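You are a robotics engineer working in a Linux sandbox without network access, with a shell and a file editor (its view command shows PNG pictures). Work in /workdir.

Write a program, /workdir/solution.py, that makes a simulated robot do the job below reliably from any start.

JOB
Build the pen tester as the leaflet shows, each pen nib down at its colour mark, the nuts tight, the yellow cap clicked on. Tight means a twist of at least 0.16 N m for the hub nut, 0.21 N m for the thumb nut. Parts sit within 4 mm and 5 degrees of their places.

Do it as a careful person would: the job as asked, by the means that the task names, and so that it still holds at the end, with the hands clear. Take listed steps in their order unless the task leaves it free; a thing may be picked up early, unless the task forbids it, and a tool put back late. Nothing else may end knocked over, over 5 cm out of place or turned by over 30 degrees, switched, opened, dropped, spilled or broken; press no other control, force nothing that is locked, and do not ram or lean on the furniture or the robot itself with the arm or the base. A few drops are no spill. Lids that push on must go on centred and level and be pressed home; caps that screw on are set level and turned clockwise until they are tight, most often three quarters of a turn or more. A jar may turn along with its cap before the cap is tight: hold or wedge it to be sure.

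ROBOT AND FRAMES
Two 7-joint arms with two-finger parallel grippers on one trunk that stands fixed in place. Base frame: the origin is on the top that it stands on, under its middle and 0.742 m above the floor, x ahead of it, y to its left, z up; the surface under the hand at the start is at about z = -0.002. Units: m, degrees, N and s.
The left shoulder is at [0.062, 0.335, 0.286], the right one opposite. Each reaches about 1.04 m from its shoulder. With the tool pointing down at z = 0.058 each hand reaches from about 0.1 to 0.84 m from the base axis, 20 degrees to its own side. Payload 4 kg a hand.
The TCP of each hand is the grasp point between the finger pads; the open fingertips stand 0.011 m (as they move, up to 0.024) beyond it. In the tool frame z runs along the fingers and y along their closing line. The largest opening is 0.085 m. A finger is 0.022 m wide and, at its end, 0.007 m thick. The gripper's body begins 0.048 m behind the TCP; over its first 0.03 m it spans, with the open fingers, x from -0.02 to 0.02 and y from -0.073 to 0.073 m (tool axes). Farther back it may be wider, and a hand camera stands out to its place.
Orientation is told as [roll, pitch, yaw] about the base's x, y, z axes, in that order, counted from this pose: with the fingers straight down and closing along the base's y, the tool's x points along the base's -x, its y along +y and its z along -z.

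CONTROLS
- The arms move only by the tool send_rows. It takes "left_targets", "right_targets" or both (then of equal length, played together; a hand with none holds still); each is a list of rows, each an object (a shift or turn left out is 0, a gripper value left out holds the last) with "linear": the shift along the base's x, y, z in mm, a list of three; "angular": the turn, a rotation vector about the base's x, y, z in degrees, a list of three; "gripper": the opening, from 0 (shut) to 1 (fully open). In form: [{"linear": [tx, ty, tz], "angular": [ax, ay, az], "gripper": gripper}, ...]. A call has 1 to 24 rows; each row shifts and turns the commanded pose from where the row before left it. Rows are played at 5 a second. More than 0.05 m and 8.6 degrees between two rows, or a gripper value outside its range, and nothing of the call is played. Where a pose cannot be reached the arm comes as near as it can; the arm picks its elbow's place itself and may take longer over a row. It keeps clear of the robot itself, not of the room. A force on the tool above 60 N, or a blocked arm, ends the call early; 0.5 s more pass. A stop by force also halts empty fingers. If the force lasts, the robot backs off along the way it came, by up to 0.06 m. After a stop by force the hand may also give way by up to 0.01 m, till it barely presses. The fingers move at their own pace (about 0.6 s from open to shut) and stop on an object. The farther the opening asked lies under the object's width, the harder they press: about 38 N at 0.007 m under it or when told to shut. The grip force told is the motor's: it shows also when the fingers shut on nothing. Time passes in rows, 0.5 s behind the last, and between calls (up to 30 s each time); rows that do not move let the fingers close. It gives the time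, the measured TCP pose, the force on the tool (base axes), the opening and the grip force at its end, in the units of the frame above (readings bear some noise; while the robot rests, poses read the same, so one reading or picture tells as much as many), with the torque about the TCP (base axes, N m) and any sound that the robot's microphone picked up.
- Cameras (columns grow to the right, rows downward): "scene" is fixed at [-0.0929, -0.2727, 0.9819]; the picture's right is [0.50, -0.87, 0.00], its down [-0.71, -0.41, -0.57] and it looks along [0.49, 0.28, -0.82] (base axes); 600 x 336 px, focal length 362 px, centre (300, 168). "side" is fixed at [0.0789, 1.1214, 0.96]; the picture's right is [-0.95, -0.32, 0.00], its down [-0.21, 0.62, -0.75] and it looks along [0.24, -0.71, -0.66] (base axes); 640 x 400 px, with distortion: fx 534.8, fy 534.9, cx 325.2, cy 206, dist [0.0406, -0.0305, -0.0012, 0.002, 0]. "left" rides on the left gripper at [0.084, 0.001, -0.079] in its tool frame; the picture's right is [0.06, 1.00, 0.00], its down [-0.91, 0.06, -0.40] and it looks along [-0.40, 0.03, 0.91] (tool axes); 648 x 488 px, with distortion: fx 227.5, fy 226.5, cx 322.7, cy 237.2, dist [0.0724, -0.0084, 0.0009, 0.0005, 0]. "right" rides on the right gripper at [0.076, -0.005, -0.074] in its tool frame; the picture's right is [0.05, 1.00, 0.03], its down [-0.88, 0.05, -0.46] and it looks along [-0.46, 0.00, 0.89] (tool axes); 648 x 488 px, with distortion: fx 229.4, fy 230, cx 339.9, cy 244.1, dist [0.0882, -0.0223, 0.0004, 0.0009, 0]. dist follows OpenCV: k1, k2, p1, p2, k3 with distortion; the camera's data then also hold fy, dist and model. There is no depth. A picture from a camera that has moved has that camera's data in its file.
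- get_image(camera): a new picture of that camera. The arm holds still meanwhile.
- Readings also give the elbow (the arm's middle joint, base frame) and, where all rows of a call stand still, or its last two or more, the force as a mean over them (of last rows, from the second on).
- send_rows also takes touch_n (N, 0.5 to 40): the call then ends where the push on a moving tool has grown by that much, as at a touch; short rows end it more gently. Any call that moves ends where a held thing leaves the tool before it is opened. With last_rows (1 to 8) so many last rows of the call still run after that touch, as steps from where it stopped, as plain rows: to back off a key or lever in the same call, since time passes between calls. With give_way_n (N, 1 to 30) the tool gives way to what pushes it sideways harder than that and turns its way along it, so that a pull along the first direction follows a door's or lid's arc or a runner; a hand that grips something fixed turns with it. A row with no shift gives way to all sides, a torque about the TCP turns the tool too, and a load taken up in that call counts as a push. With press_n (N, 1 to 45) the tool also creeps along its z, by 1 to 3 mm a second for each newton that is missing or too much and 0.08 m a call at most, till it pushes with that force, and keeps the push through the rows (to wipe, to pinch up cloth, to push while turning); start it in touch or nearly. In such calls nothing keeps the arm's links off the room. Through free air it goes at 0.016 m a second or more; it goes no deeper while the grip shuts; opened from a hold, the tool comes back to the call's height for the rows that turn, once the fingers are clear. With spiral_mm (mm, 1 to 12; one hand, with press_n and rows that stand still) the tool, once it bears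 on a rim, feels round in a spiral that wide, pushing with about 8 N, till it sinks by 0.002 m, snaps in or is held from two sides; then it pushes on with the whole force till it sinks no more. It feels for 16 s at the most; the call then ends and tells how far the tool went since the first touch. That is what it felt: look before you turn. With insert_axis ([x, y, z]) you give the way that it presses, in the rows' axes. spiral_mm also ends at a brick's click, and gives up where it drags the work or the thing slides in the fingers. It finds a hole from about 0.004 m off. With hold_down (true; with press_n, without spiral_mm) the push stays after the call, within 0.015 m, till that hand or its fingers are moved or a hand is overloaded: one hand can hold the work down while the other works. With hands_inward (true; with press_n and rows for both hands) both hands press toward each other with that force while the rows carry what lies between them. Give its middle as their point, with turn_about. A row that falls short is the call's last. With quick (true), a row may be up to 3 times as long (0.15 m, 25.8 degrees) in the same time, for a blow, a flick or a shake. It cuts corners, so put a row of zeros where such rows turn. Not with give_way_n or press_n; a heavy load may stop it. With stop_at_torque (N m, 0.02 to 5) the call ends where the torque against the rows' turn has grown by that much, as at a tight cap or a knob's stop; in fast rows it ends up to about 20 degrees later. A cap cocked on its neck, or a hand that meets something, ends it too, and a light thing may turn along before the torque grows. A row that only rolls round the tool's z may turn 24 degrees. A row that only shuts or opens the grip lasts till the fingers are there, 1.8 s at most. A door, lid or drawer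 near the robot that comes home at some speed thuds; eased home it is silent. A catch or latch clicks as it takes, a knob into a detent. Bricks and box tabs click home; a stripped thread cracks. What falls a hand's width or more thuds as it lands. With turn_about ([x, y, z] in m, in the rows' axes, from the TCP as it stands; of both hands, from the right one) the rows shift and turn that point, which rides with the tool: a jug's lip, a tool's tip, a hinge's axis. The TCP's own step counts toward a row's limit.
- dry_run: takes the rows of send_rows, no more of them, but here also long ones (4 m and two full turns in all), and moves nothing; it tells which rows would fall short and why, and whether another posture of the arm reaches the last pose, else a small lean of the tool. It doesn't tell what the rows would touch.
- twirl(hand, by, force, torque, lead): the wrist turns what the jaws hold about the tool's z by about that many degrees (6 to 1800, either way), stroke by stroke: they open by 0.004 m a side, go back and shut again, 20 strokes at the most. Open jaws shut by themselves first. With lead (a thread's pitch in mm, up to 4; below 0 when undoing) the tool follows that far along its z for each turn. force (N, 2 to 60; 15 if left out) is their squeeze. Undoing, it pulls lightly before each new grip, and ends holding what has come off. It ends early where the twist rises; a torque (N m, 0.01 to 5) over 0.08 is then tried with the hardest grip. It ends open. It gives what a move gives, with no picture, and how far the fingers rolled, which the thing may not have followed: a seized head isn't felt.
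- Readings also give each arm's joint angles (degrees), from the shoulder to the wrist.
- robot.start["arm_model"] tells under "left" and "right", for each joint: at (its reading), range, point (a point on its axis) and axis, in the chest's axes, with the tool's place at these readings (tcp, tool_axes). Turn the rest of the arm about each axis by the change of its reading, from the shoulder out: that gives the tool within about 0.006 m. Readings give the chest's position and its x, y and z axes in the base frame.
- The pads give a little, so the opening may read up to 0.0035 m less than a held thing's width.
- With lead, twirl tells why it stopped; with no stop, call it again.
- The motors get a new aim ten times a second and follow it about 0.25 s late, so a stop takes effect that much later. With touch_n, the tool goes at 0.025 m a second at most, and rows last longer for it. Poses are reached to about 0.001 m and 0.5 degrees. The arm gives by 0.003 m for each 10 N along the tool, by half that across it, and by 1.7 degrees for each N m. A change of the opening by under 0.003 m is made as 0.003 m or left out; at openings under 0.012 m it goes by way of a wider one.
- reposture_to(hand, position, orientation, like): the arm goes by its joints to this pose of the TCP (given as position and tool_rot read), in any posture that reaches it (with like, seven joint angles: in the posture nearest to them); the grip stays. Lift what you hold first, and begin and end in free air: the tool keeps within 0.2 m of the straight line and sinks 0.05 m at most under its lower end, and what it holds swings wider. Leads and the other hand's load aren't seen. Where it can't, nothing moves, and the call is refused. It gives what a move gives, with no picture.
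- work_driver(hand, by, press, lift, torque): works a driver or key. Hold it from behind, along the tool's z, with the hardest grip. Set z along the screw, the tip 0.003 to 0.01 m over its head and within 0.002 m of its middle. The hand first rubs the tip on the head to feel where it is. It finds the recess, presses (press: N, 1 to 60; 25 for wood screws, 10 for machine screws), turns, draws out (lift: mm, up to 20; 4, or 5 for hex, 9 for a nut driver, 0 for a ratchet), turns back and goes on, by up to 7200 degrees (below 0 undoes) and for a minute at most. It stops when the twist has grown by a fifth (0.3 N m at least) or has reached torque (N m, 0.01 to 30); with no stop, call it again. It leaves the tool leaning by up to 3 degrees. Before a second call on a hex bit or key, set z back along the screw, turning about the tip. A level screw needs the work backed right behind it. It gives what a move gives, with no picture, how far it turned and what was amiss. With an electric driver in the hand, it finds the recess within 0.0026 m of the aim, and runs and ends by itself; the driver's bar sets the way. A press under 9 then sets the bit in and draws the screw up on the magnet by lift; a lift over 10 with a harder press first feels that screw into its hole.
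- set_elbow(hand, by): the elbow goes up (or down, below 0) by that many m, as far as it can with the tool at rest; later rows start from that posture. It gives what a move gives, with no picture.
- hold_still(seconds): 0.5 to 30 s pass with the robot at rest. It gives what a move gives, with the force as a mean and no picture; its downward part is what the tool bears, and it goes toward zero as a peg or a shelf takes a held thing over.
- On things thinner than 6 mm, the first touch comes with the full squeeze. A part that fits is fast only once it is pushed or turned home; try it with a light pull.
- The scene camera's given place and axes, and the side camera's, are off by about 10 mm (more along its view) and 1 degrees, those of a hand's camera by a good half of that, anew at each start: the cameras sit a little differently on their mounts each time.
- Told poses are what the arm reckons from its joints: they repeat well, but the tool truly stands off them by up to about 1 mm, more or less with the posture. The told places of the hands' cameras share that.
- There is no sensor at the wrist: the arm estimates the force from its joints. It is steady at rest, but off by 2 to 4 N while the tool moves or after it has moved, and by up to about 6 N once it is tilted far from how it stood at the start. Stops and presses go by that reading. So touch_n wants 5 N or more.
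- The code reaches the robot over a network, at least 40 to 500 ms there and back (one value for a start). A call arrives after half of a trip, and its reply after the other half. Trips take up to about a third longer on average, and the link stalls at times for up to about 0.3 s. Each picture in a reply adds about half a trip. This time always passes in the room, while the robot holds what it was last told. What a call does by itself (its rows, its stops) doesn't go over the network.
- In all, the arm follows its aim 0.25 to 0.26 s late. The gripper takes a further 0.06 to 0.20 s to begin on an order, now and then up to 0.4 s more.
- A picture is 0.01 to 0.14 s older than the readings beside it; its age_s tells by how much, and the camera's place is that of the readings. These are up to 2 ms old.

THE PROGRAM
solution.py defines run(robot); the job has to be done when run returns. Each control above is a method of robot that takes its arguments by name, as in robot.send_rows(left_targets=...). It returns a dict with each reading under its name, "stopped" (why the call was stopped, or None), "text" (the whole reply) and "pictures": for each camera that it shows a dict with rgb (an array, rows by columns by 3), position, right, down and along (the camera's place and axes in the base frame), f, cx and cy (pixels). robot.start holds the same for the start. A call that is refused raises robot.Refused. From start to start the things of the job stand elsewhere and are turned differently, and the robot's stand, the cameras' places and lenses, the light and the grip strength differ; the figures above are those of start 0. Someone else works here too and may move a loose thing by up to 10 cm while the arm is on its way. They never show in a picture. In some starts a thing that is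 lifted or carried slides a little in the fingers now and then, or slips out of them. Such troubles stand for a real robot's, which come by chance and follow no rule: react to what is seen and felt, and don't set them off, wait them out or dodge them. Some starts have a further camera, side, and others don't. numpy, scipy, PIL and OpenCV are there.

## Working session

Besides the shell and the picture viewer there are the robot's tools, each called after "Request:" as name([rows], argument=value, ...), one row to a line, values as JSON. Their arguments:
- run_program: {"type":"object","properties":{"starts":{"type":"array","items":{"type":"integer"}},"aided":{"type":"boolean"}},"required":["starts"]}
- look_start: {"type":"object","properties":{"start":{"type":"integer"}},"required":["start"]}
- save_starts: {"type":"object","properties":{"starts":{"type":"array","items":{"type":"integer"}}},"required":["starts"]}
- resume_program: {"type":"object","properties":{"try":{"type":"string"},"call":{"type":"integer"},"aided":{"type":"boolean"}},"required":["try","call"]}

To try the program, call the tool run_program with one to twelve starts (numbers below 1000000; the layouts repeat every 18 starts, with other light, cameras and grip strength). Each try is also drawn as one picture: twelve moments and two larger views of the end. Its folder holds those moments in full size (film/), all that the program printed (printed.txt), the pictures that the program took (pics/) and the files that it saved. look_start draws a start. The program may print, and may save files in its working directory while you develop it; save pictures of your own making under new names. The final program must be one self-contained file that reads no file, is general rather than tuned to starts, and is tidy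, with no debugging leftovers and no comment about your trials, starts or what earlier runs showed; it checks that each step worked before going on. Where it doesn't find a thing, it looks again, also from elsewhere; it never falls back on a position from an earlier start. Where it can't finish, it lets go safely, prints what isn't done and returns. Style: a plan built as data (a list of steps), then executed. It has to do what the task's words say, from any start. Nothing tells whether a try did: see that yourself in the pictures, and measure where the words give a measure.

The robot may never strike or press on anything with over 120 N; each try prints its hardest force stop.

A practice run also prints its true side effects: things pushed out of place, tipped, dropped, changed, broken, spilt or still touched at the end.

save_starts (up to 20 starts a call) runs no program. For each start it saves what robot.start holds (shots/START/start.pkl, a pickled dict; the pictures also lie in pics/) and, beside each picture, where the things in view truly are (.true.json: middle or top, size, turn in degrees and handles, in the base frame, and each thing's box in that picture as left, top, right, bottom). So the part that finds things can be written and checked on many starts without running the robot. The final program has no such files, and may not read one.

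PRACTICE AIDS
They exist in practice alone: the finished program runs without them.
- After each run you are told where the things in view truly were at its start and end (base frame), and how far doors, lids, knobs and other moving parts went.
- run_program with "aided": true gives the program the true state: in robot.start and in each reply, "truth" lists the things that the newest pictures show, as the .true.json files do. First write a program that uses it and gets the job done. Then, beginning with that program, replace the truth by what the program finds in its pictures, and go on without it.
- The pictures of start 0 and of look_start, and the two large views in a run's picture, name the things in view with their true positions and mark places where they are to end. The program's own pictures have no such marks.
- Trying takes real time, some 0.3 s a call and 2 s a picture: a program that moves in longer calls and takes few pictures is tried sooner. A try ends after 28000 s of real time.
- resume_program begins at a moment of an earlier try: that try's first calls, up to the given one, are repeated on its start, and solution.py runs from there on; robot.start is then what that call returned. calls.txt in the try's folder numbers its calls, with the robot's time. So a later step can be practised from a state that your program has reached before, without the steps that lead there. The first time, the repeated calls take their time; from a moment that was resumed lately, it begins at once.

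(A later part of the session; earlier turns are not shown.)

```bash
cd /workdir && cat src/10_geometry.py src/20_vision.py
```

```text
# ---------------------------------------------------------------------------
# Geometry. A pose is [x, y, z, yaw, tilt]: the TCP's place, the hand's turn
# about the vertical and its lean about the closing line (camera up if > 0).
# ---------------------------------------------------------------------------

def unit(v):
    return v / np.maximum(np.linalg.norm(v, axis=-1, keepdims=True), 1e-12)


def wrap(degrees):
    return (degrees + 180.0) % 360.0 - 180.0


def heading(degrees):
    a = np.radians(degrees)
    return np.stack([np.cos(a), np.sin(a), np.zeros_like(a)], -1)


def bearing(v):
    return np.degrees(np.arctan2(v[..., 1], v[..., 0]))


def turned(yaw, tilt=0.0):
    return Rotation.from_euler("ZY", [yaw, tilt], degrees=True).as_matrix()


def tool_axes(poses):
    ahead, tilt = heading(poses[..., 3]), np.radians(poses[..., 4:5])
    return np.stack([np.sin(tilt) * UP - np.cos(tilt) * ahead, heading(poses[..., 3] + 90),
                     -np.cos(tilt) * UP - np.sin(tilt) * ahead], -1)


def pose_for(point, in_tool, yaw, tilt=0.0):
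    """The pose(s) that bring a point of the tool frame to a point of the room."""
    yaw, tilt = np.broadcast_arrays(np.asarray(yaw, float), np.asarray(tilt, float))
    poses = np.stack([0 * yaw, 0 * yaw, 0 * yaw, yaw, tilt], -1)
    poses[..., :3] = point - np.einsum("...ij,...j->...i", tool_axes(poses), in_tool)
    return poses


def shifted(poses, by):
    poses = np.array(poses, float)
    poses[..., :3] += by
    return poses


def backed(poses, by):
    """The pose(s) drawn back along the fingers."""
    return shifted(poses, -by * tool_axes(poses)[..., 2])


def tip_depth(opening):
    """How far the fingertips stand beyond the TCP at this opening."""
    return 0.0245 - KNUCKLE + math.sqrt(KNUCKLE ** 2 - (opening / 2 - 0.0055) ** 2)


def posture(hand, poses):
    """Elbow-up joint angles, elbow and wrist places, and degrees left to the joints' ends."""
    axes = tool_axes(poses)
    wrist = poses[..., :3] - WRIST_TO_TCP * axes[..., 2]
    reach = wrist - SHOULDER[hand]
    cosine = ((reach ** 2).sum(-1) - UPPER_ARM ** 2 - FOREARM ** 2) / (2 * UPPER_ARM * FOREARM)
    q4 = np.arccos(np.clip(cosine, -1, 1))
    q2 = (np.arctan2(np.hypot(reach[..., 0], reach[..., 1]), reach[..., 2])
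          - np.arctan2(FOREARM * np.sin(q4), UPPER_ARM + FOREARM * np.cos(q4)))
    out, across = heading(bearing(reach)), heading(bearing(reach) + 90)
    elbow = SHOULDER[hand] + UPPER_ARM * (np.sin(q2)[..., None] * out + np.cos(q2)[..., None] * UP)
    along = unit(wrist - elbow)
    m = np.stack([np.cross(across, along), across, along], -2) @ axes
    flip = np.where(m[..., 0, 2] < 0, -1.0, 1.0)
    q5 = SIDE[hand] * np.arctan2(flip * m[..., 1, 2], flip * m[..., 0, 2])
    q6 = flip * np.arccos(np.clip(m[..., 2, 2], -1, 1))
    q7 = SIDE[hand] * np.arctan2(-flip * m[..., 2, 1], flip * m[..., 2, 0])
    q1 = -SIDE[hand] * np.radians(bearing(reach))
    q = np.degrees(np.stack([q1, q2, 0 * q2, q4, q5, q6, q7], -1))
    return q, elbow, wrist, np.minimum(q - JOINT_LOW, JOINT_HIGH - q).min(-1)


def hand_balls(opening):
    """Balls [x, y, z, radius] in the tool frame that fill the gripper, its camera and the wrist."""
    opening = min(opening, FULL_OPENING)
    inner, tip = opening / 2, tip_depth(opening)
    half = [(x, inner + 0.0035, tip - 0.0035, 0.0037) for x in (-0.008, -0.003, 0.003, 0.008)]
    half += [(x, inner + 0.0063, tip - back, 0.0066)
             for x in (-0.0055, 0.0055) for back in (0.011, 0.020, 0.029, 0.038)]
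    for x in (-0.006, 0.006):
        half += [(x, inner + 0.021, tip - 0.050, 0.011), (1.7 * x, inner + 0.004, tip - 0.052, 0.010)]
    half += [(0, inner / 2 + 0.040, tip - 0.072, 0.015), (0, 0.056, tip - 0.093, 0.016),
             (0, 0.018, -0.069, 0.021), (-0.044, 0.008, -0.097, 0.017), (0.060, 0.028, -0.152, 0.023)]
    middle = [(0, 0, -back, 0.042) for back in (0.12, 0.16, 0.20, 0.25)]
    middle += [(0, 0, -0.305, 0.056), (0.081, 0, -0.099, 0.026), (0.055, 0, -0.116, 0.012)]
    return np.array(half + [(x, -y, z, r) for x, y, z, r in half] + middle)


def arm_balls(hand, poses, balls):
    """Centres (pose, ball, 3) and radii of the tool's balls and of the arm's links."""
    poses = np.atleast_2d(poses)
    _, elbow, wrist, _ = posture(hand, poses)
    along = np.linspace(0, 0.24, 5)[:, None]
    centres = [poses[:, None, :3] + balls[:, :3] @ tool_axes(poses).transpose(0, 2, 1)]
    centres += [elbow[:, None] + along * unit(end - elbow)[:, None] for end in (wrist, SHOULDER[hand])]
    return np.concatenate(centres, 1), np.concatenate([balls[:, 3], np.tile(np.linspace(0.1, 0.058, 5), 2)])


def swayed_balls(hand, pose, joints, balls):
    """Centres and radii of the tool's balls while the joints go from these angles to the pose's elbow-up ones."""
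    side = SIDE[hand]
    q = np.linspace(joints, posture(hand, pose)[0], 21) * [-side, 1, side, 1, side, 1, side]
    upper = Rotation.from_euler("ZY", q[:, :2], degrees=True)
    fore = upper * Rotation.from_euler("ZY", q[:, 2:4], degrees=True)
    tool = fore * Rotation.from_euler("ZYZ", q[:, 4:] + [0, 0, 180], degrees=True)
    path = upper.apply(UPPER_ARM * UP) + fore.apply(FOREARM * UP) + tool.apply(WRIST_TO_TCP * UP)
    path += pose[:3] - np.linspace(path[0], path[-1], len(path))
    return path[:, None] + balls[:, :3] @ tool.inv().as_matrix(), balls[:, 3]


class Solid:
    """A box whose upright edges are rounded by `radius`; with no width it is a cylinder."""

    def __init__(self, centre, half, radius=0.0, axes=None):
        self.centre, self.half, self.radius = np.array(centre, float), np.array(half, float), radius
        self.axes = np.eye(3) if axes is None else axes

    @classmethod
    def rod(cls, a, b, radius):
        a, b = np.array(a, float), np.array(b, float)
        axes = turned(bearing(b - a), math.degrees(math.acos(np.clip(unit(b - a)[2], -1, 1))))
        return cls((a + b) / 2, (0, 0, np.linalg.norm(b - a) / 2), radius, axes)

    def distance(self, points):
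        q = np.abs((points - self.centre) @ self.axes) - self.half
        side = (np.hypot(np.maximum(q[..., 0], 0), np.maximum(q[..., 1], 0))
                + np.minimum(np.maximum(q[..., 0], q[..., 1]), 0) - self.radius)
        return (np.hypot(np.maximum(side, 0), np.maximum(q[..., 2], 0))
                + np.minimum(np.maximum(side, q[..., 2]), 0))

    @property
    def ceiling(self):
        return self.centre[2] + np.abs(self.axes[2]) @ self.half + self.radius * np.hypot(*self.axes[2, :2])


def clearance(centres, radii, solids, far=0.08):
    """The least gap between each row of balls and the solids, `far` at the most."""
    gap = np.full(centres.shape[:-2], far)
    flat = centres.reshape(-1, *centres.shape[-2:])
    middle = flat.mean(0)
    spread = np.linalg.norm(flat - middle, axis=-1).max(0) + radii
    for solid in solids:
        near = solid.distance(middle) - spread < far
        if near.any():
            gap = np.minimum(gap, (solid.distance(centres[..., near, :]) - radii[near]).min(-1))
    return gap


def elbow_room(hand, poses, solids):
    """How far the elbow may stray at any of these poses."""
    elbows = posture(hand, poses)[1]
    return np.clip(min([np.inf, *(solid.distance(elbows).min() for solid in solids)]) - 0.07, 0.04, 0.2)


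def waiting_arm(hand):
    """About where the upper arm stands while its hand waits at the side."""
    return Solid.rod(SHOULDER[hand] + 0.04 * UP, SHOULDER[hand] + [0, -0.1 * SIDE[hand], 0.45], 0.06)


def stand_solids():
    """The robot's own fixed parts: the mast and the two arms' feet."""
    solids = [Solid.rod((0, 0, -0.01), (0, 0, 0.05), 0.054), Solid.rod((0, 0, 0.05), (0, 0, 0.09), 0.046),
              Solid((-0.02, 0, 0.103), (0.087, 0.025, 0.019), 0.006),
              Solid.rod((0, 0, 0.1), (-0.15, 0, 0.73), 0.02), Solid.rod((-0.13, 0, 0.73), (-0.13, 0, 1.1), 0.09)]
    for x, y, z in SHOULDER.values():
        solids += [Solid.rod((x, y, 0), (x, y, z + 0.05), 0.052), Solid((x, y, 0), (0.053, 0.053, 0.004)),
                   Solid((x - 0.04, y, 0.06), (0.025, 0.03, 0.06))]
    return solids


# ---------------------------------------------------------------------------
# Pictures
# ---------------------------------------------------------------------------

def sample(image, pixels):
    """Interpolated values of an image at an array of [column, row] places."""
    flat = pixels.reshape(-1, 2).astype(np.float32)
    padded = np.concatenate([flat, np.zeros((1024 - len(flat) % 1024, 2), np.float32)]).reshape(-1, 1024, 2)
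    values = cv2.remap(image, padded, None, cv2.INTER_LINEAR, borderMode=cv2.BORDER_REPLICATE)
    return values.reshape(-1, *image.shape[2:])[:len(flat)].reshape(pixels.shape[:-1] + image.shape[2:])


class View:
    """A hand camera's picture, with the places of the camera and the tool when it was taken."""

    def __init__(self, picture, arm):
        self.rgb, self.hand, self.fix, self.table_tone = picture["rgb"], arm.hand, arm.camera_fix, arm.table_tone
        self.tcp, self.tool, self.opening = arm.position, arm.axes, arm.opening
        self.focal = np.array([picture["f"], picture.get("fy", picture["f"])], float)
        self.centre = np.array([picture["cx"], picture["cy"]], float)
        self.dist = np.array(picture.get("dist", np.zeros(5)), float)
        self.told_eye = np.array(picture["position"], float)
        told = np.column_stack([picture["right"], picture["down"], picture["along"]])
        self.told_axes = Rotation.from_matrix(told).as_matrix()

    def place(self, fix):
        """The camera's place and axes with a mounting error (shift, turn) taken out."""
        return self.told_eye + self.told_axes @ fix[:3], self.told_axes @ cv2.Rodrigues(fix[3:])[0]

    @property
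    def eye(self):
        return self.place(self.fix)[0]

    def smooth(self):
        return cv2.GaussianBlur(self.rgb.astype(np.float32), (0, 0), 0.7)

    def features(self):
        """Rays (camera axes) and descriptors of small spots that can be recognised elsewhere."""
        sift = cv2.SIFT_create(900, contrastThreshold=0.015, enable_precise_upscale=True)
        spots, codes = sift.detectAndCompute(cv2.cvtColor(self.rgb, cv2.COLOR_RGB2GRAY), None)
        small = [i for i, spot in enumerate(spots) if spot.size < 8]
        if len(small) < 2:
            return None
        return self.rays(np.array([spots[i].pt for i in small])), codes[small]

    def rays(self, pixels):
        matrix = np.array([[self.focal[0], 0, self.centre[0]], [0, self.focal[1], self.centre[1]], [0, 0, 1]])
        flat = cv2.undistortPointsIter(pixels.reshape(-1, 1, 2), matrix, self.dist, None, None, (3, 30, 1e-9))
        return unit(np.column_stack([flat[:, 0], np.ones(len(flat))]))

    def project(self, points):
        eye, axes = self.place(self.fix)
        local = (points - eye) @ axes
        depth = np.maximum(local[..., 2], 1e-3)
        x, y = np.clip(local[..., 0] / depth, -3, 3), np.clip(local[..., 1] / depth, -3, 3)
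        r = np.minimum(x * x + y * y, 2.5)
        k1, k2, p1, p2, k3 = self.dist
        grow = 1 + r * (k1 + r * (k2 + r * k3))
        return self.centre + self.focal * np.stack([x * grow + 2 * p1 * x * y + p2 * (r + 2 * x * x),
                                                    y * grow + p1 * (r + 2 * y * y) + 2 * p2 * x * y], -1)

    def shows(self, points, pixels=None):
        """Which points lie inside the picture and not behind the gripper."""
        pixels = self.project(points) if pixels is None else pixels
        rows, columns = self.rgb.shape[:2]
        seen = ((pixels[..., 0] > 3) & (pixels[..., 0] < columns - 4)
                & (pixels[..., 1] > 3) & (pixels[..., 1] < rows - 4))
        eye, way = (self.eye - self.tcp) @ self.tool, (points - self.eye) @ self.tool
        for face in (-0.012, 0.012):
            share = (face - eye[0]) / np.minimum(way[..., 0], -1e-6)
            out = np.abs(eye[1] + share * way[..., 1]) - self.opening / 2
            up = tip_depth(self.opening) - eye[2] - share * way[..., 2]
            finger = (up > -0.002) & (out > -0.0015) & ((out < 0.015) | (up > 0.032))
            seen &= ~((share < 1.05) & (finger | (up > 0.06) | ((up > 0.047) & (out > 0.042 - up))))
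        return seen

    def tones(self, points):
        """How much brighter, redder and yellower than the table (in logarithms) the points show."""
        return np.log(sample(self.smooth, self.project(points)) + 8) @ TONES - self.table_tone

    def across(self, points, tangents):
        """Pixels of points on edges, and the directions across those edges in the picture."""
        pixels = self.project(points)
        along = unit(self.project(points + 1e-4 * tangents) - pixels)
        return pixels, along[..., ::-1] * [1, -1]

    def edge_score(self, points, tangents):
        """How well outlines (..., point, 3) lie on edges of the picture, from about 0 to 1."""
        pixels, normal = self.across(points, tangents)
        over, along = (np.linalg.norm(sample(self.smooth, pixels + way) - sample(self.smooth, pixels - way), axis=-1)
                       for way in (0.75 * normal, 0.75 * normal[..., ::-1] * [1, -1]))
        seen = self.shows(points, pixels)
        score = seen * (over - along) / (over + along + 15)
        return score.sum(-1) / np.maximum(seen.sum(-1), 0.6 * seen.shape[-1])

    def find_edges(self, points, tangents, reach):
        """The best edge within `reach` pixels across each point: pixels, normals and weights."""
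        pixels, normal = self.across(points, tangents)
        steps = np.arange(-reach - 1, reach + 1.01, 0.5)
        profile = sample(self.smooth, pixels[:, None] + steps[:, None] * normal[:, None])
        slope = np.linalg.norm(profile[:, 2:] - profile[:, :-2], axis=-1)
        before, here, after = slope[:, :-2], slope[:, 1:-1], slope[:, 2:]
        peaks = here * (here >= before) * (here > after)
        best = np.arange(len(points)), np.argmax(np.sqrt(peaks) * np.exp(-0.5 * (steps[2:-2] / reach) ** 2), 1)
        bend = np.minimum(before - 2 * here + after, -1e-6)[best]
        offset = steps[2:-2][best[1]] + np.clip(0.25 * (before - after)[best] / bend, -0.5, 0.5)
        weight = peaks[best] ** 2 / (peaks[best] ** 2 + 100) * self.shows(points, pixels)
        return pixels + offset[:, None] * normal, normal, weight


def circle(centre, radius, axes=None, count=48):
    """Points and tangents of a circle, level unless axes are given."""
    axes = np.eye(3) if axes is None else axes
    angles = np.linspace(0, 360, count, endpoint=False)
    return centre + radius * heading(angles) @ axes.T, heading(angles + 90) @ axes.T


def segment(a, b, count=24):
    return a + np.linspace(0.04, 0.96, count)[:, None] * (b - a), np.tile(unit(b - a), (count, 1))


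def joined(outlines):
    return tuple(np.concatenate(arrays) for arrays in zip(*outlines))


def rectangle(centre, axes, length, width):
    corners = centre + np.array([[1, 1, 0], [-1, 1, 0], [-1, -1, 0], [1, -1, 0]]) * [length / 2, width / 2, 0] @ axes.T
    return joined(segment(a, b, count) for a, b, count in zip(corners, np.roll(corners, -1, 0), (48, 24, 48, 24)))


def hidden(eye, points, solids):
    """Which points the solids hide from the eye(s)."""
    way = eye - points
    trail = points + np.linspace(0.03, 0.75, 25).reshape(-1, *[1] * way.ndim) ** 1.5 * way
    covered = np.zeros(way.shape[:-1], bool)
    beads = trail.reshape(len(trail), -1, 3)
    middles = beads.mean(1)
    spread = np.linalg.norm(beads - middles[:, None], axis=-1).max(1)
    for solid in solids:
        near = solid.distance(middles) < spread
        if near.any():
            covered |= solid.distance(trail[near]).min(0) < 0
    return covered


def fit_outline(views, outline, guess, spread, reaches=(4, 2, 1.5), solids=()):
    """Fit outline(parameters, eye) -> (points, tangents) to the pictures' edges.

    `spread` tells how far each parameter may be from its guess. Returns the parameters and the
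    share of the visible outline that lies on edges.
    """
    guess, spread = np.array(guess, float), np.array(spread, float)
    clear = [~hidden(view.eye, outline(guess, view.eye)[0], solids) for view in views]
    x, unity = np.zeros(len(guess)), np.eye(len(guess))
    for reach in reaches:
        edges = [view.find_edges(*outline(guess + x * spread, view.eye), reach) for view in views]
        weight = np.concatenate([edge[2] * free for edge, free in zip(edges, clear)])

        def misses(at):
            return np.concatenate([((view.project(outline(guess + at * spread, view.eye)[0]) - pixels) * normal).sum(1)
                                   for view, (pixels, normal, _) in zip(views, edges)])

        miss = misses(x)
        slopes = np.column_stack([(misses(x + 0.01 * e) - miss) / 0.01 for e in unity])
        step = np.zeros(len(x))
        for soft in np.geomspace(reach, 0.4, 6):
            trust = weight / (1 + ((miss + slopes @ step) / soft) ** 2)
            step = -np.linalg.solve(slopes.T * trust @ slopes + unity, slopes.T @ (trust * miss) + x)
        x += step
    seen = sum((view.shows(outline(guess + x * spread, view.eye)[0]) & free).sum() for view, free in zip(views, clear))
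    return guess + x * spread, (weight * (np.abs(misses(x)) < 0.8)).sum() / max(seen, 0.4 * len(clear[0]))


def match_spots(views):
    """Spots that two views share: the two views' numbers and the ray in each camera's axes."""
    found = []
    for (i, a), (j, b) in itertools.combinations(enumerate(views), 2):
        if a.features is None or b.features is None or np.linalg.norm(a.told_eye - b.told_eye) < 0.04:
            continue
        pairs = [(m.queryIdx, m.trainIdx) for m, rival in cv2.BFMatcher().knnMatch(a.features[1], b.features[1], 2)
                 if m.distance < 0.75 * rival.distance]
        first, second = np.array(pairs, int).reshape(-1, 2).T
        ray_a, ray_b = a.features[0][first], b.features[0][second]
        spots, gap, angle = meet(a.told_eye, ray_a @ a.told_axes.T, b.told_eye, ray_b @ b.told_axes.T)
        good = ((np.abs(gap) < 0.03) & (angle > 0.12) & (np.abs(spots[:, 2] - 0.13) < 0.2)
                & a.shows(spots) & b.shows(spots))
        found.append((np.full(good.sum(), i), np.full(good.sum(), j), ray_a[good], ray_b[good]))
    return joined(found)


def meet(eye_a, ray_a, eye_b, ray_b):
    """Where pairs of rays pass nearest, the gap between them there, and the sine of their angle."""
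    normal = np.cross(ray_a, ray_b)
    angle = np.maximum(np.linalg.norm(normal, axis=-1), 1e-6)
    apart = eye_b - eye_a
    far = (np.cross(apart, ray_b) * normal).sum(-1) / angle ** 2
    return eye_a + far[:, None] * ray_a, (apart * normal).sum(-1) / angle, angle


def calibrate(views):
    """Find both cameras' mounting errors from shared spots. Returns the spots' places."""
    first, second, ray_a, ray_b = match_spots(views)
    slots = {hand: slice(6 * n, 6 * n + 6) for n, hand in enumerate(SIDE)}

    def sights(x):
        eyes, axes = map(np.array, zip(*(view.place(x[slots[view.hand]]) for view in views)))
        return (eyes[first], np.einsum("nij,nj->ni", axes[first], ray_a),
                eyes[second], np.einsum("nij,nj->ni", axes[second], ray_b))

    def misses(x, soft):
        gap = meet(*sights(x))[1] / soft
        return np.concatenate([np.sign(gap) * np.sqrt(np.log1p(gap * gap)) * soft / 0.001, x / 0.008])

    x = np.zeros(12)
    for soft in (0.01, 0.003, 0.001):
        x = least_squares(misses, x, args=(soft,), x_scale=1e-3, ftol=1e-4).x
    for view in views:
        view.fix[:] = x[slots[view.hand]]
    spots, gap, angle = meet(*sights(x))
    return spots[(np.abs(gap) < 0.0012) & (angle > 0.2)]


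def balance(views):
    """Find the table's colour in each camera from the ground before the robot."""
    ground = Grid((0.25, 0), (0.2, 0.45), 0.03).cells(0.0)
    for hand in SIDE:
        own = [view for view in views if view.hand == hand]
        own[0].table_tone += np.median(np.concatenate([view.tones(ground)[view.shows(ground)] for view in own]), 0)


class Grid:
    """A level patch of the room, cut into cells, into which pictures are redrawn as seen from above."""

    def __init__(self, centre, half, step, axes=None):
        self.centre, self.step = np.array([centre[0], centre[1], 0.0]), step
        self.axes = np.eye(3) if axes is None else axes
        self.size = tuple(8 * math.ceil(reach / step / 4) for reach in half)

    def points(self, columns, rows, z):
        x, y = (columns - (self.size[0] - 1) / 2) * self.step, (rows - (self.size[1] - 1) / 2) * self.step
        return self.centre + np.stack([x, y, 0 * x + z], -1) @ self.axes.T

    def cells(self, z, every=1):
        return self.points(*np.meshgrid(*(np.arange((every - 1) / 2, n, every) for n in self.size)), z)

    def redraw(self, view, z):
        """The picture laid onto the plane at height z, and its pixels per metre (0 where it shows nothing)."""
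        points = self.cells(z, 4)
        pixels, way = view.project(points), view.eye - points
        detail = view.shows(points, pixels) * view.focal[0] * np.maximum(way[..., 2], 0) / (way ** 2).sum(-1)
        pixels, detail = (cv2.resize(a.astype(np.float32), self.size) for a in (pixels, detail))
        return cv2.remap(view.smooth, pixels, None, cv2.INTER_LINEAR, borderMode=cv2.BORDER_REPLICATE), detail

    def tones(self, views, z):
        """The median tones of all views at each cell."""
        layers = []
        for view in views:
            image, detail = self.redraw(view, z)
            layers.append(np.where(detail[..., None] > 50, np.log(image + 8) @ TONES - view.table_tone, np.inf))
        layers = np.sort(layers, 0)
        middle = np.take_along_axis(layers, np.isfinite(layers).sum(0)[None] // 2, 0)[0]
        return np.where(np.isfinite(middle), middle, 0).astype(np.float32)

    def edges(self, view, z):
        """The spectrum of the edge directions on the plane at height z, taken as complex doubled angles."""
        image, detail = self.redraw(view, z)
        image = cv2.GaussianBlur(image, (0, 0), 0.6)
        dx, dy = (cv2.Scharr(image, -1, *order, scale=1 / 32) for order in ((1, 0), (0, 1)))
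        xx, yy, xy = (np.einsum("ijk,ijk->ij", a, b) for a, b in ((dx, dx), (dy, dy), (dx, dy)))
        return fft.fft2((xx - yy + 2j * xy) * (detail > 50) / (xx + yy + 30))

    def matches(self, edges, points, tangents):
        """How well an outline about the origin fits the edge directions when moved to each cell."""
        columns, rows = ((points @ self.axes)[:, :2] / self.step).round().astype(int).T
        doubled = -((tangents @ self.axes)[:, :2] @ [1, 1j]) ** 2
        kernel = np.zeros(edges.shape, np.complex64)
        np.add.at(kernel, (rows, columns), doubled / np.abs(doubled).sum())
        return fft.ifft2(edges * fft.fft2(kernel).conj()).real
```

```bash
cd /workdir && cat src/30_arm.py src/35_part.py
```

```text
# ---------------------------------------------------------------------------
# Moving one arm
# ---------------------------------------------------------------------------

class Setback(Exception):
    """An action did not work; the step may be tried again."""


class Refusal(Setback):
    """The robot refused a call, and nothing moved."""


def straight(a, b, step=0.015, turn=6.0):
    """Poses on the straight way from a (left out) to b."""
    way = np.array(b, float) - a
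    way[3] = wrap(way[3])
    count = max(1, math.ceil(max(np.linalg.norm(way[:3]) / step, np.linalg.norm(way[3:]) / turn)))
    return a + np.linspace(0, 1, count + 1)[1:, None] * way


def to_polar(hand, pose):
    """A pose as seen from the shoulder: bearing, radius, height, the wrist's twist and tilt."""
    out = pose[:3] - SHOULDER[hand]
    twist = wrap(pose[3] - bearing(out) - 180)
    joint = -SIDE[hand] * posture(hand, pose)[0][6]
    return np.array([bearing(out), np.hypot(*out[:2]), pose[2], joint + wrap(twist - joint), pose[4]])


def from_polar(hand, polar):
    poses = np.array(polar, float)
    poses[..., 3] = wrap(poses[..., 3] + poses[..., 0] + 180)
    poses[..., :2] = (SHOULDER[hand] + poses[..., 1:2] * heading(poses[..., 0]))[..., :2]
    return poses


def swing(hand, stops, fineness=1):
    """Poses through the given polar stops, close enough together to be played as rows."""
    poses = []
    for a, b in itertools.pairwise(np.array(stops, float)):
        way = b - a
        length = math.hypot(math.radians(way[0]) * max(a[1], b[1]), way[1], way[2])
        turn = max(math.hypot(way[0] + way[3], way[4]), abs(way[0]), abs(way[3]))
        count = max(not poses, math.ceil(fineness * max(length / 0.035, turn / 8.0) - 1e-6))
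        poses.append(from_polar(hand, a + np.linspace(0, 1, count + 1)[1:, None] * way))
    return np.concatenate(poses)


class Way:
    """The search for a route of one arm from one pose to another."""

    SPAN = np.array([40, 0.2, 0.2, 90, 25])

    def __init__(self, hand, start, goal, balls, solids):
        self.hand, self.balls, self.solids, self.ends = hand, balls, solids, np.array([start, goal])
        self.first, self.last = to_polar(hand, start), to_polar(hand, goal)
        self.end_gaps = clearance(*arm_balls(hand, self.ends, balls), solids)
        self.least_slack = min(0.0, posture(hand, self.ends)[3].min()) - 1.0

    def clear(self, stops, share):
        """Whether the stops can be passed with that share of the travel gap, or less near a tight end."""
        poses = swing(self.hand, stops, 3)
        if posture(self.hand, poses)[3].min() < self.least_slack:
            return False
        away = np.linalg.norm((poses[:, None] - self.ends)[..., :3], axis=-1)
        near_ends = self.end_gaps - (1 - 0.8 * share) * np.abs(self.end_gaps) + 0.1 * share * away - 0.0005
        gaps = clearance(*arm_balls(self.hand, poses, self.balls), self.solids, TRAVEL_GAP)
        return (gaps >= np.minimum(share * TRAVEL_GAP, near_ends.min(1))).all()

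    def plain(self, lowest):
        """The lowest clear route that goes up, across at `lowest` or higher, and down."""
        for share, height in itertools.product((1.0, 0.5), np.arange(lowest, max(0.47, lowest + 0.01), 0.03)):
            up, over = (np.array([*p[:2], max(p[2], height), *p[3:]]) for p in (self.first, self.last))
            vias = [[], [[*up[:3], *over[3:]]], [[*over[:3], *up[3:]]]]
            vias += [[[p[0], radius, *p[2:4], 0] for p in (up, over)] for radius in (0.3, 0.42) if share < 1]
            for via in vias:
                if self.clear(stops := [self.first, up, *via, over, self.last], share):
                    return swing(self.hand, stops)
        return None

    def winding(self):
        """A route out of tight corners, from two random trees that grow toward each other."""
        rng, trees = np.random.default_rng(0), ([[self.first]], [[self.last]])

        def nearest(tree, stop):
            return tree[np.linalg.norm(([path[-1] for path in tree] - stop) / self.SPAN, axis=1).argmin()]

        for side in 800 * (0, 1):
            aim = rng.uniform(np.minimum(self.first, self.last) - self.SPAN,
                              np.maximum(self.first, self.last) + self.SPAN)
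            path = nearest(trees[side], aim)
            stop = path[-1] + self.SPAN * unit((aim - path[-1]) / self.SPAN * (rng.random(5) < 0.6)) * rng.uniform(0.05, 0.6)
            if self.clear([path[-1], stop], 0.5):
                trees[side].append([*path, stop])
                rest = nearest(trees[1 - side], stop)
                if self.clear([stop, rest[-1]], 0.5):
                    return swing(self.hand, self.shortened([*path, stop, *rest[::-1]][::1 - 2 * side]))
        return None

    def shortened(self, stops):
        if len(stops) < 3:
            return stops
        skip = next((n for n in range(len(stops) - 1, 1, -1) if self.clear([stops[0], stops[n]], 0.5)), 1)
        return [stops[0], *self.shortened(stops[skip:])]


class Arm:
    """One arm. `pose` is where it was last told to be, `held` the part in its fingers, in the tool frame."""

    def __init__(self, robot, hand):
        self.robot, self.hand, self.reply = robot, hand, robot.start
        self.camera_fix, self.table_tone = np.zeros(6), np.zeros(3, np.float32)
        self.held, self.heard = None, []
        self.resync()

    def read(self, name):
        return np.array(self.reply[f"{self.hand}_{name}"], float)

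    @property
    def position(self):
        return self.read("position")

    @property
    def axes(self):
        return Rotation.from_euler("xyz", self.read("tool_rot"), degrees=True).as_matrix() @ TOOL_DOWN

    @property
    def opening(self):
        return float(self.read("grip_width"))

    def balls(self):
        return np.concatenate([hand_balls(self.opening), *([self.held.balls()] if self.held else [])])

    def to_room(self, part):
        return part.put(self.position + self.axes @ part.top, self.axes @ part.axes)

    def to_tool(self, part):
        return part.put((part.top - self.position) @ self.axes, self.axes.T @ part.axes)

    def spans(self, width):
        """Whether the fingers stand as they do on a part of that width."""
        return -0.0045 < self.opening - width < 0.003

    def resync(self):
        """Take the measured pose for the commanded one, as after a call that stopped by itself."""
        _, tilt, yaw = self.read("tool_rot")
        self.pose, self.aim_axes = np.array([*self.position, yaw, tilt]), self.axes

    def call(self, name, **arguments):
        try:
            self.reply = getattr(self.robot, name)(**arguments)
        except self.robot.Refused as refusal:
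            raise Refusal(f"{name} was refused: {refusal}") from None
        self.heard.append(str(self.reply.get("heard")))
        if self.held and self.opening < self.held.width - 0.005:
            self.resync()
            raise Setback(f"the {self.held.kind} slipped out of the fingers")

    def send(self, rows, **options):
        self.call("send_rows", **{f"{self.hand}_targets": rows}, **options)

    def rows_to(self, poses):
        """Rows in whole tenths of a millimetre, which is as finely as the robot takes them."""
        places = (1000 * np.concatenate([self.pose[None, :3], poses[:, :3]])).round(1)
        rows, aim = [], Rotation.from_matrix(self.aim_axes)
        for shift, axes in zip(np.diff(places, axis=0), tool_axes(poses)):
            turn = (Rotation.from_matrix(axes) * aim.inv()).as_rotvec(degrees=True).round(2)
            aim = Rotation.from_rotvec(turn, degrees=True) * aim
            rows.append({"linear": shift.round(1).tolist(), "angular": turn.tolist()})
        return rows

    def play(self, poses, opening=None, **options):
        """Go through the poses. False if the arm was stopped or fell short."""
        for first in range(0, len(poses), 24):
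            part = poses[first:first + 24]
            rows = self.rows_to(part)
            if opening is not None and first == 0:
                rows[0]["gripper"] = min(1.0, opening / FULL_OPENING)
            self.send(rows, **options)
            if not self.arrived(part[-1]):
                return False
        return True

    def arrived(self, pose):
        if self.reply["stopped"] or np.linalg.norm(self.position - pose[:3]) > 0.006:
            self.resync()
            return False
        self.pose, self.aim_axes = pose.copy(), tool_axes(pose)
        return True

    def line(self, pose, step=0.015, **options):
        return self.play(straight(self.pose, pose, step), **options)

    def glide(self, pose, step=0.01):
        """Go straight to a pose in free air, where the measured pose shows what is commanded."""
        self.line(pose, step)
        self.resync()

    def set_opening(self, opening):
        self.send([{"gripper": min(1.0, opening / FULL_OPENING)}])

    def press(self, force, **options):
        self.send([{}] * 5, press_n=force, insert_axis=[0.0, 0.0, -1.0], **options)
        self.resync()

    def let_go(self, width):
        self.held = None
        self.set_opening(max(self.opening + 0.004, width + 0.01))
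        self.glide(backed(self.pose, APPROACH))

    def raise_elbow(self, solids, leeway):
        """Turning swings the elbow out. Past the leeway, put it back up if the hand has room to sway meanwhile."""
        (joints, elbow, _, slack), now = posture(self.hand, self.pose), self.read("joint angles")
        if slack <= 0 or (np.abs(joints - now).max() < 30 and np.linalg.norm(elbow - self.read("elbow")) < leeway):
            return
        gaps = clearance(*swayed_balls(self.hand, self.pose, now, self.balls()), solids)
        if gaps.min() > np.clip(0.7 * gaps[0], 0.007, 0.015):
            with contextlib.suppress(Refusal):
                self.call("reposture_to", hand=self.hand, position=self.pose[:3].tolist(), like=joints.tolist(),
                          orientation=[0.0, float(self.pose[4]), float(wrap(self.pose[3]))])
                if not self.arrived(self.pose):
                    raise Setback("the arm was stopped on its way")

    def follow(self, route, solids, opening=None):
        """Go along a route in legs so short that the elbow cannot stray into anything."""
        route = np.array([self.pose, *route])
        room = elbow_room(self.hand, route, solids)
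        turns = np.abs(wrap(np.diff(posture(self.hand, route)[0][:, [0, 6]], axis=0))).sum(1).cumsum()
        legs = math.ceil(ELBOW_STRAY * turns[-1] / (0.7 * room) + 1e-6)
        for leg in filter(len, np.split(route, 1 + np.searchsorted(turns, np.arange(1, legs) * turns[-1] / legs))):
            self.raise_elbow(solids, room - ELBOW_STRAY * turns[-1] / legs)
            if not self.play(leg, opening):
                raise Setback("the arm was stopped on its way")
            if np.linalg.norm(self.position - self.pose[:3]) > 0.002:
                self.resync()
        self.raise_elbow(solids, room)

    def picture(self):
        view = View(self.robot.get_image(camera=self.hand)["pictures"][self.hand], self); view.n = REC.n; return view  # DEV
        return View(self.robot.get_image(camera=self.hand)["pictures"][self.hand], self)


# ---------------------------------------------------------------------------
# Parts
# ---------------------------------------------------------------------------

def colour_is(tones, colour):
    """Which tones are nearer to this colour than to any other, allowing for shade on pale and gloss on black."""
    tones = tones + [{"pale": 0.3, "black": -0.1}.get(colour, 0.0), 0.0, 0.0]
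    gaps = np.linalg.norm((tones[..., None, :] - np.array(list(COLOURS.values()))) * [0.5, 1, 0.7], axis=-1)
    return gaps.argmin(-1) == list(COLOURS).index(colour)


class Part:
    """A part of the kit. `top` is the middle of its top face and its z axis points out of that face."""

    def __init__(self, name, scale, top, axes=np.eye(3)):
        colour, self.kind = name.split() if name.endswith(" pen") else (None, name)
        self.name, self.scale, self.shape = name, scale, KINDS[self.kind]
        self.top, self.axes = np.array(top, float), np.array(axes, float)
        self.colour = colour or self.shape.colour
        radii, ends = scale * np.array(self.shape.body).T
        self.sections = list(zip(radii, [0.0, *ends], ends))
        self.radius, self.height = radii[0], ends[-1]
        self.reversible = self.shape.top == self.shape.bottom

    def put(self, top, axes):
        return Part(self.name, self.scale, top, axes)

    def moved(self, shift, turn=(0.0, 0.0, 0.0)):
        return self.put(self.top + shift, cv2.Rodrigues(np.array(turn, float))[0] @ self.axes)

    def flipped(self):
        return self.put(self.below(self.height), self.axes * [1, -1, -1])

    def resting(self, place, yaw, lean):
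        """The part resting on a level support, its middle over the place."""
        part = self.put(place, turned(yaw, lean))
        return part.moved(place - [*part.middle[:2], part.lowest])

    def below(self, depth):
        return self.top - depth * self.axes[:, 2]

    @property
    def middle(self):
        return self.below(self.height / 2)

    @property
    def lean(self):
        return math.degrees(math.acos(np.clip(self.axes[2, 2], -1, 1)))

    @property
    def yaw(self):
        return bearing(self.axes[:, 1]) - 90

    @property
    def lowest(self):
        return min(self.below(depth)[2] - radius * math.sin(math.radians(self.lean))
                   for radius, *depths in self.sections for depth in depths)

    @property
    def lies(self):
        return 30 < self.lean < 150

    @property
    def fallen(self):
        return self.lean > 30

    @property
    def lying_lean(self):
        return 80.0 if self.kind == "bush" else 90.0

    def leans(self, fallen):
        """The leans at which it stands by itself, or lies as well."""
        standing = [] if self.kind == "pen" else [0.0] if self.reversible or self.kind == "plate" else [0.0, 180.0]
        return standing + [self.lying_lean] * (fallen and self.kind not in ("plate", "bridge"))

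    def same(self, other):
        return self.kind == other.kind and np.linalg.norm(self.middle - other.middle) < 0.012

    def core(self):
        """Points along its length."""
        half = self.axes[:, 0] * BRIDGE_LENGTH * self.scale / 2 if self.kind == "bridge" else self.top - self.middle
        return np.linspace(self.middle - half, self.middle + half, 60)

    @property
    def width(self):
        """For a part in the tool frame: how far apart it keeps the fingers."""
        return self.height if abs(self.axes[1, 2]) > 0.7 else 2 * self.radius

    def by_sides(self, slant):
        """The part in the tool frame, gripped so that it is upright when the hand is tilted by `slant`."""
        sine, cosine = math.sin(math.radians(slant)), math.cos(math.radians(slant))
        depth = (self.sections[0][2] / 2 if abs(cosine) < 0.3
                 else self.shape.grip * self.scale - PAD * abs(sine) if cosine > 0 else 0.0025 + PAD * abs(sine))
        past = (min(self.radius - 0.002, 0.013) - PAD * abs(cosine)) * (abs(sine) > 0.3)
        axes = TOOL_DOWN @ turned(0, -slant)
        return self.put(tip_depth(2 * self.radius) * UP + axes @ [past * np.sign(sine), 0, depth], axes)

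    def by_ends(self, yaw):
        part = self.put(np.zeros(3), turned(yaw, 90))
        return part.moved((tip_depth(self.height) - 0.3 * self.sections[-1][0]) * UP - part.middle)

    def grips(self):
        """All the ways to hold it."""
        grips = [self.by_sides(slant) for slant in range(-180, 180, 5)]
        if self.kind == "bridge":
            return grips + [grip.put(grip.top, grip.axes * [-1, -1, 1]) for grip in grips]
        return grips + [self.by_ends(yaw) for yaw in (-90, 90) if self.height < FULL_OPENING - 0.003]

    def hand_poses(self, grip):
        """The poses at which a hand with that grip has the part just here."""
        x, y, z = grip.axes[:, 2]
        slant = math.degrees(math.atan2(x, -z))
        if abs(y) > 0.7:
            turns, tilts = -math.copysign(90, y), np.arange(-30, 31, 5) if self.lies else np.zeros(0)
        elif self.kind == "bridge":
            turns, tilts = np.array([180 * (grip.axes[1, 1] < 0)]), slant
        elif self.lies:
            turns, tilts = np.array([0, 180]), slant + np.array([self.lean, -self.lean])
        else:
            turns, tilts = np.arange(0, 360, 15), slant + self.lean
        return pose_for(self.middle, grip.middle, wrap(self.yaw + turns), wrap(tilts))

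    def has_room(self, solids):
        return all(solid.distance(self.middle) > 0.7 * min(self.radius, self.height / 2) for solid in solids)

    def solids(self, margin=0.0):
        if self.kind == "bridge":
            half = np.array([BRIDGE_LENGTH * self.scale / 2, self.radius, self.height / 2])
            return [Solid(self.middle, half + margin, 0, self.axes)]
        return [Solid(self.below((a + b) / 2), (0, 0, (b - a) / 2 + margin), radius + margin, self.axes)
                for radius, a, b in self.sections]

    def balls(self):
        """Balls [x, y, z, radius] that fill the part."""
        if self.kind == "bridge":
            points = rectangle(self.middle, self.axes, BRIDGE_LENGTH * self.scale, 2 * self.radius - 0.012)[0]
            return np.column_stack([points, np.full(len(points), self.height / 2)])[::3]
        rings = [circle(self.below(depth), ring, self.axes, 3 + int(ring / 0.003))[0]
                 for radius, a, b in self.sections for depth in np.arange(b - 0.003, a, -0.02)
                 for ring in np.linspace(radius - 0.003, 0, 2 + int(radius / 0.04))]
        return np.array([(*point, 0.003) for ring in rings for point in ring])

    def face(self, upper=True):
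        """The edges on its top or its bottom face."""
        centre = self.below(0.0 if upper else self.height)
        if self.kind == "bridge":
            holes = [circle(centre + x * self.scale * self.axes[:, 0], radius * self.scale, self.axes, 24)
                     for x, radius in BRIDGE_HOLES]
            return joined([rectangle(centre, self.axes, BRIDGE_LENGTH * self.scale, 2 * self.radius), *holes])
        return joined(circle(centre, radius * self.scale, self.axes, count)
                      for radius, count in zip(self.shape.top if upper else self.shape.bottom, (48, 32)))

    def sides(self, eye):
        """The edges of its round body: each section's two flanks as seen from the eye, and its rims."""
        edges, axis = [], self.axes[:, 2]
        toward = eye - self.top - axis * ((eye - self.top) @ axis)
        for radius, a, b in self.sections:
            near = min(0.95, radius / max(np.linalg.norm(toward), 1e-6))
            for side in (-1, 1):
                out = radius * (near * unit(toward) + side * math.sqrt(1 - near ** 2) * np.cross(axis, unit(toward)))
                edges.append(segment(self.below(a) + out, self.below(b) + out, 2 + round((b - a) / self.scale / 0.002)))
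            if b < self.height:
                edges.append(circle(self.below(b), radius, self.axes, 32))
        return joined(edges)

    def outline(self, eye, whole):
        """Edges to look for: those of the whole part, or just the clear ones on its upper side."""
        edges = [circle(self.below(depth * self.scale), radius * self.scale, self.axes, 48 + int(500 * radius))
                 for radius, depth in LEDGES.get(self.kind, ())]
        if whole and self.kind not in ("bridge", "plate"):
            edges += [self.face(self.lean >= 90), self.sides(eye)]
        return joined([self.face(self.lean < 90), *edges])

    def skin(self):
        """Points of its surface that show its colour, and the surface's normals there."""
        radius, _, end = self.sections[0]
        axis, out = self.axes[:, 2], circle(0, 1, self.axes, 16)[0]
        if self.kind == "pen":
            return joined((self.below(share * end) + radius * out, out) for share in (0.08, 0.13, 0.18, 0.23))
        rings = [(self.top + 0.8 * radius * out, axis + 0 * out),
                 (self.below(self.height) + 0.8 * self.sections[-1][0] * out, -axis + 0 * out)]
        return joined(rings * (self.kind != "wheel")
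                      + [(self.below(share * end) + radius * out, out) for share in (0.35, 0.65)])

    def tones(self, views, solids=()):
        """The tones of the skin that faces the cameras."""
        points, normals = self.skin()
        return np.concatenate([view.tones(points)[((unit(view.eye - points) * normals).sum(1) > 0.25)
                                                  & view.shows(points) & ~hidden(view.eye, points, solids)]
                               for view in views])

    def in_sight(self, eye, whole, solids=()):
        points, tangents = self.outline(eye, whole)
        free = ~hidden(eye, points, [*solids, *self.solids(-0.0004)])
        return points[free], tangents[free]

    def spots(self):
        """A few points that have to be in sight for the part to be recognised."""
        return (self.middle + self.skin()[0][::4]) / 2 if self.lies else self.face(self.lean < 90)[0][::4]

    def best_views(self, views, solids=(), count=3):
        """The nearest views that have it in plain sight."""
        spots = self.spots()
        good = (view for view in sorted(views, key=lambda view: np.linalg.norm(view.eye - self.middle))
                if unit(view.eye - self.middle)[2] > 0.4 and view.shows(spots).mean() > 0.6
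                and (view.shows(spots) & ~hidden(view.eye, spots, solids)).mean() > 0.6)
        return list(itertools.islice(good, count))

    def nudged(self, views, reach, frame=np.eye(3), whole=None, solids=(), step=0.0007):
        """The part at the shift, within `reach` along each of the frame's axes, that suits the pictures best."""
        ticks = [step * np.arange(-round(far / step), round(far / step) + 1) for far in reach]
        shifts = np.array(list(itertools.product(*ticks))) @ frame.T
        score = -0.06 * np.linalg.norm(shifts, axis=1) / max(reach)
        for view in views:
            points, tangents = self.in_sight(view.eye, self.fallen if whole is None else whole, solids)
            if len(points) > 8:
                score += view.edge_score(points + shifts[:, None], tangents) / len(views)
        return self.moved(shifts[score.argmax()])

    def fitted(self, views, spread, frame=np.eye(3), whole=None, solids=(), reaches=(3, 2, 1.5, 1)):
        """The part laid onto the pictures' edges; `spread` limits its shifts and turns along the frame's axes."""
        whole = self.fallen if whole is None else whole
        change, _ = fit_outline(
            views, lambda p, eye: self.moved(frame @ p[:3], frame @ p[3:]).outline(eye, whole),
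            np.zeros(6), np.maximum(spread, 1e-7), reaches, [*solids, *self.solids(-0.0004)])
        return self.moved(frame @ change[:3], frame @ change[3:])

    def sunk(self, view):
        """For a part in the fingers: how far the hand's camera clearly shows it to have slid down."""
        points, tangents = self.in_sight(view.eye, True)
        rims, sinks = np.abs(tangents[:, 2]) < 0.9, np.arange(-0.002, 0.016, 0.0005)
        aside = 0.0005 * np.array(list(itertools.product(range(-2, 3), range(-1, 2), [0]))) @ view.tool.T
        scores = view.edge_score(points[rims] + (aside - sinks[:, None, None] * UP)[:, :, None], tangents[rims]).max(1)
        return sinks[scores.argmax()] * (scores.max() > 1.4 * max(0.05, scores[sinks < 0.002].max()) + 0.05)

    def swung(self, view):
        """For a pen in the fingers: the pen at the lean at which the picture shows its barrel's colour to end."""
        def colour(pen, depth):
            out = circle(0, 1, pen.axes)[0]
            points = pen.below(depth * self.scale) + self.radius * out[np.argsort(out @ (view.eye - pen.top))[-16:]]
            return np.mean(view.tones(points) @ COLOURS[self.colour]) if view.shows(points).all() else np.nan

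        pens = [self.moved(0, turn * view.tool[:, 1]) for turn in np.linspace(-0.05, 0.05, 51)]
        fades = np.nan_to_num([colour(pen, BARREL_END - 0.002) - colour(pen, BARREL_END + 0.002) for pen in pens])
        return pens[fades.argmax()] if fades.max() > 0.08 else self

    def edge_score(self, view, whole, solids=()):
        points, tangents = self.in_sight(view.eye, whole, solids)
        return view.edge_score(points, tangents) if len(points) > 8 else 0.0

    def likeness(self, views, solids=()):
        """How surely the pictures show this part just here and this way up, from about 0 to 1."""
        if not views:
            return 0.0
        shape = np.mean([self.edge_score(view, self.fallen, solids) for view in views])
        for radius in self.shape.bottom[len(self.shape.top):]:
            bore = circle(self.top, radius * self.scale, self.axes)
            shape -= 0.5 * max(0.0, np.mean([view.edge_score(*bore) * (unit(view.eye - self.top) @ self.axes[:, 2] > 0.3)
                                             for view in views]))
        fitting = colour_is(self.tones(views, solids), self.colour)
        return shape * min(1.0, (2 * fitting.sum() + 1) / (len(fitting) + 1))
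```

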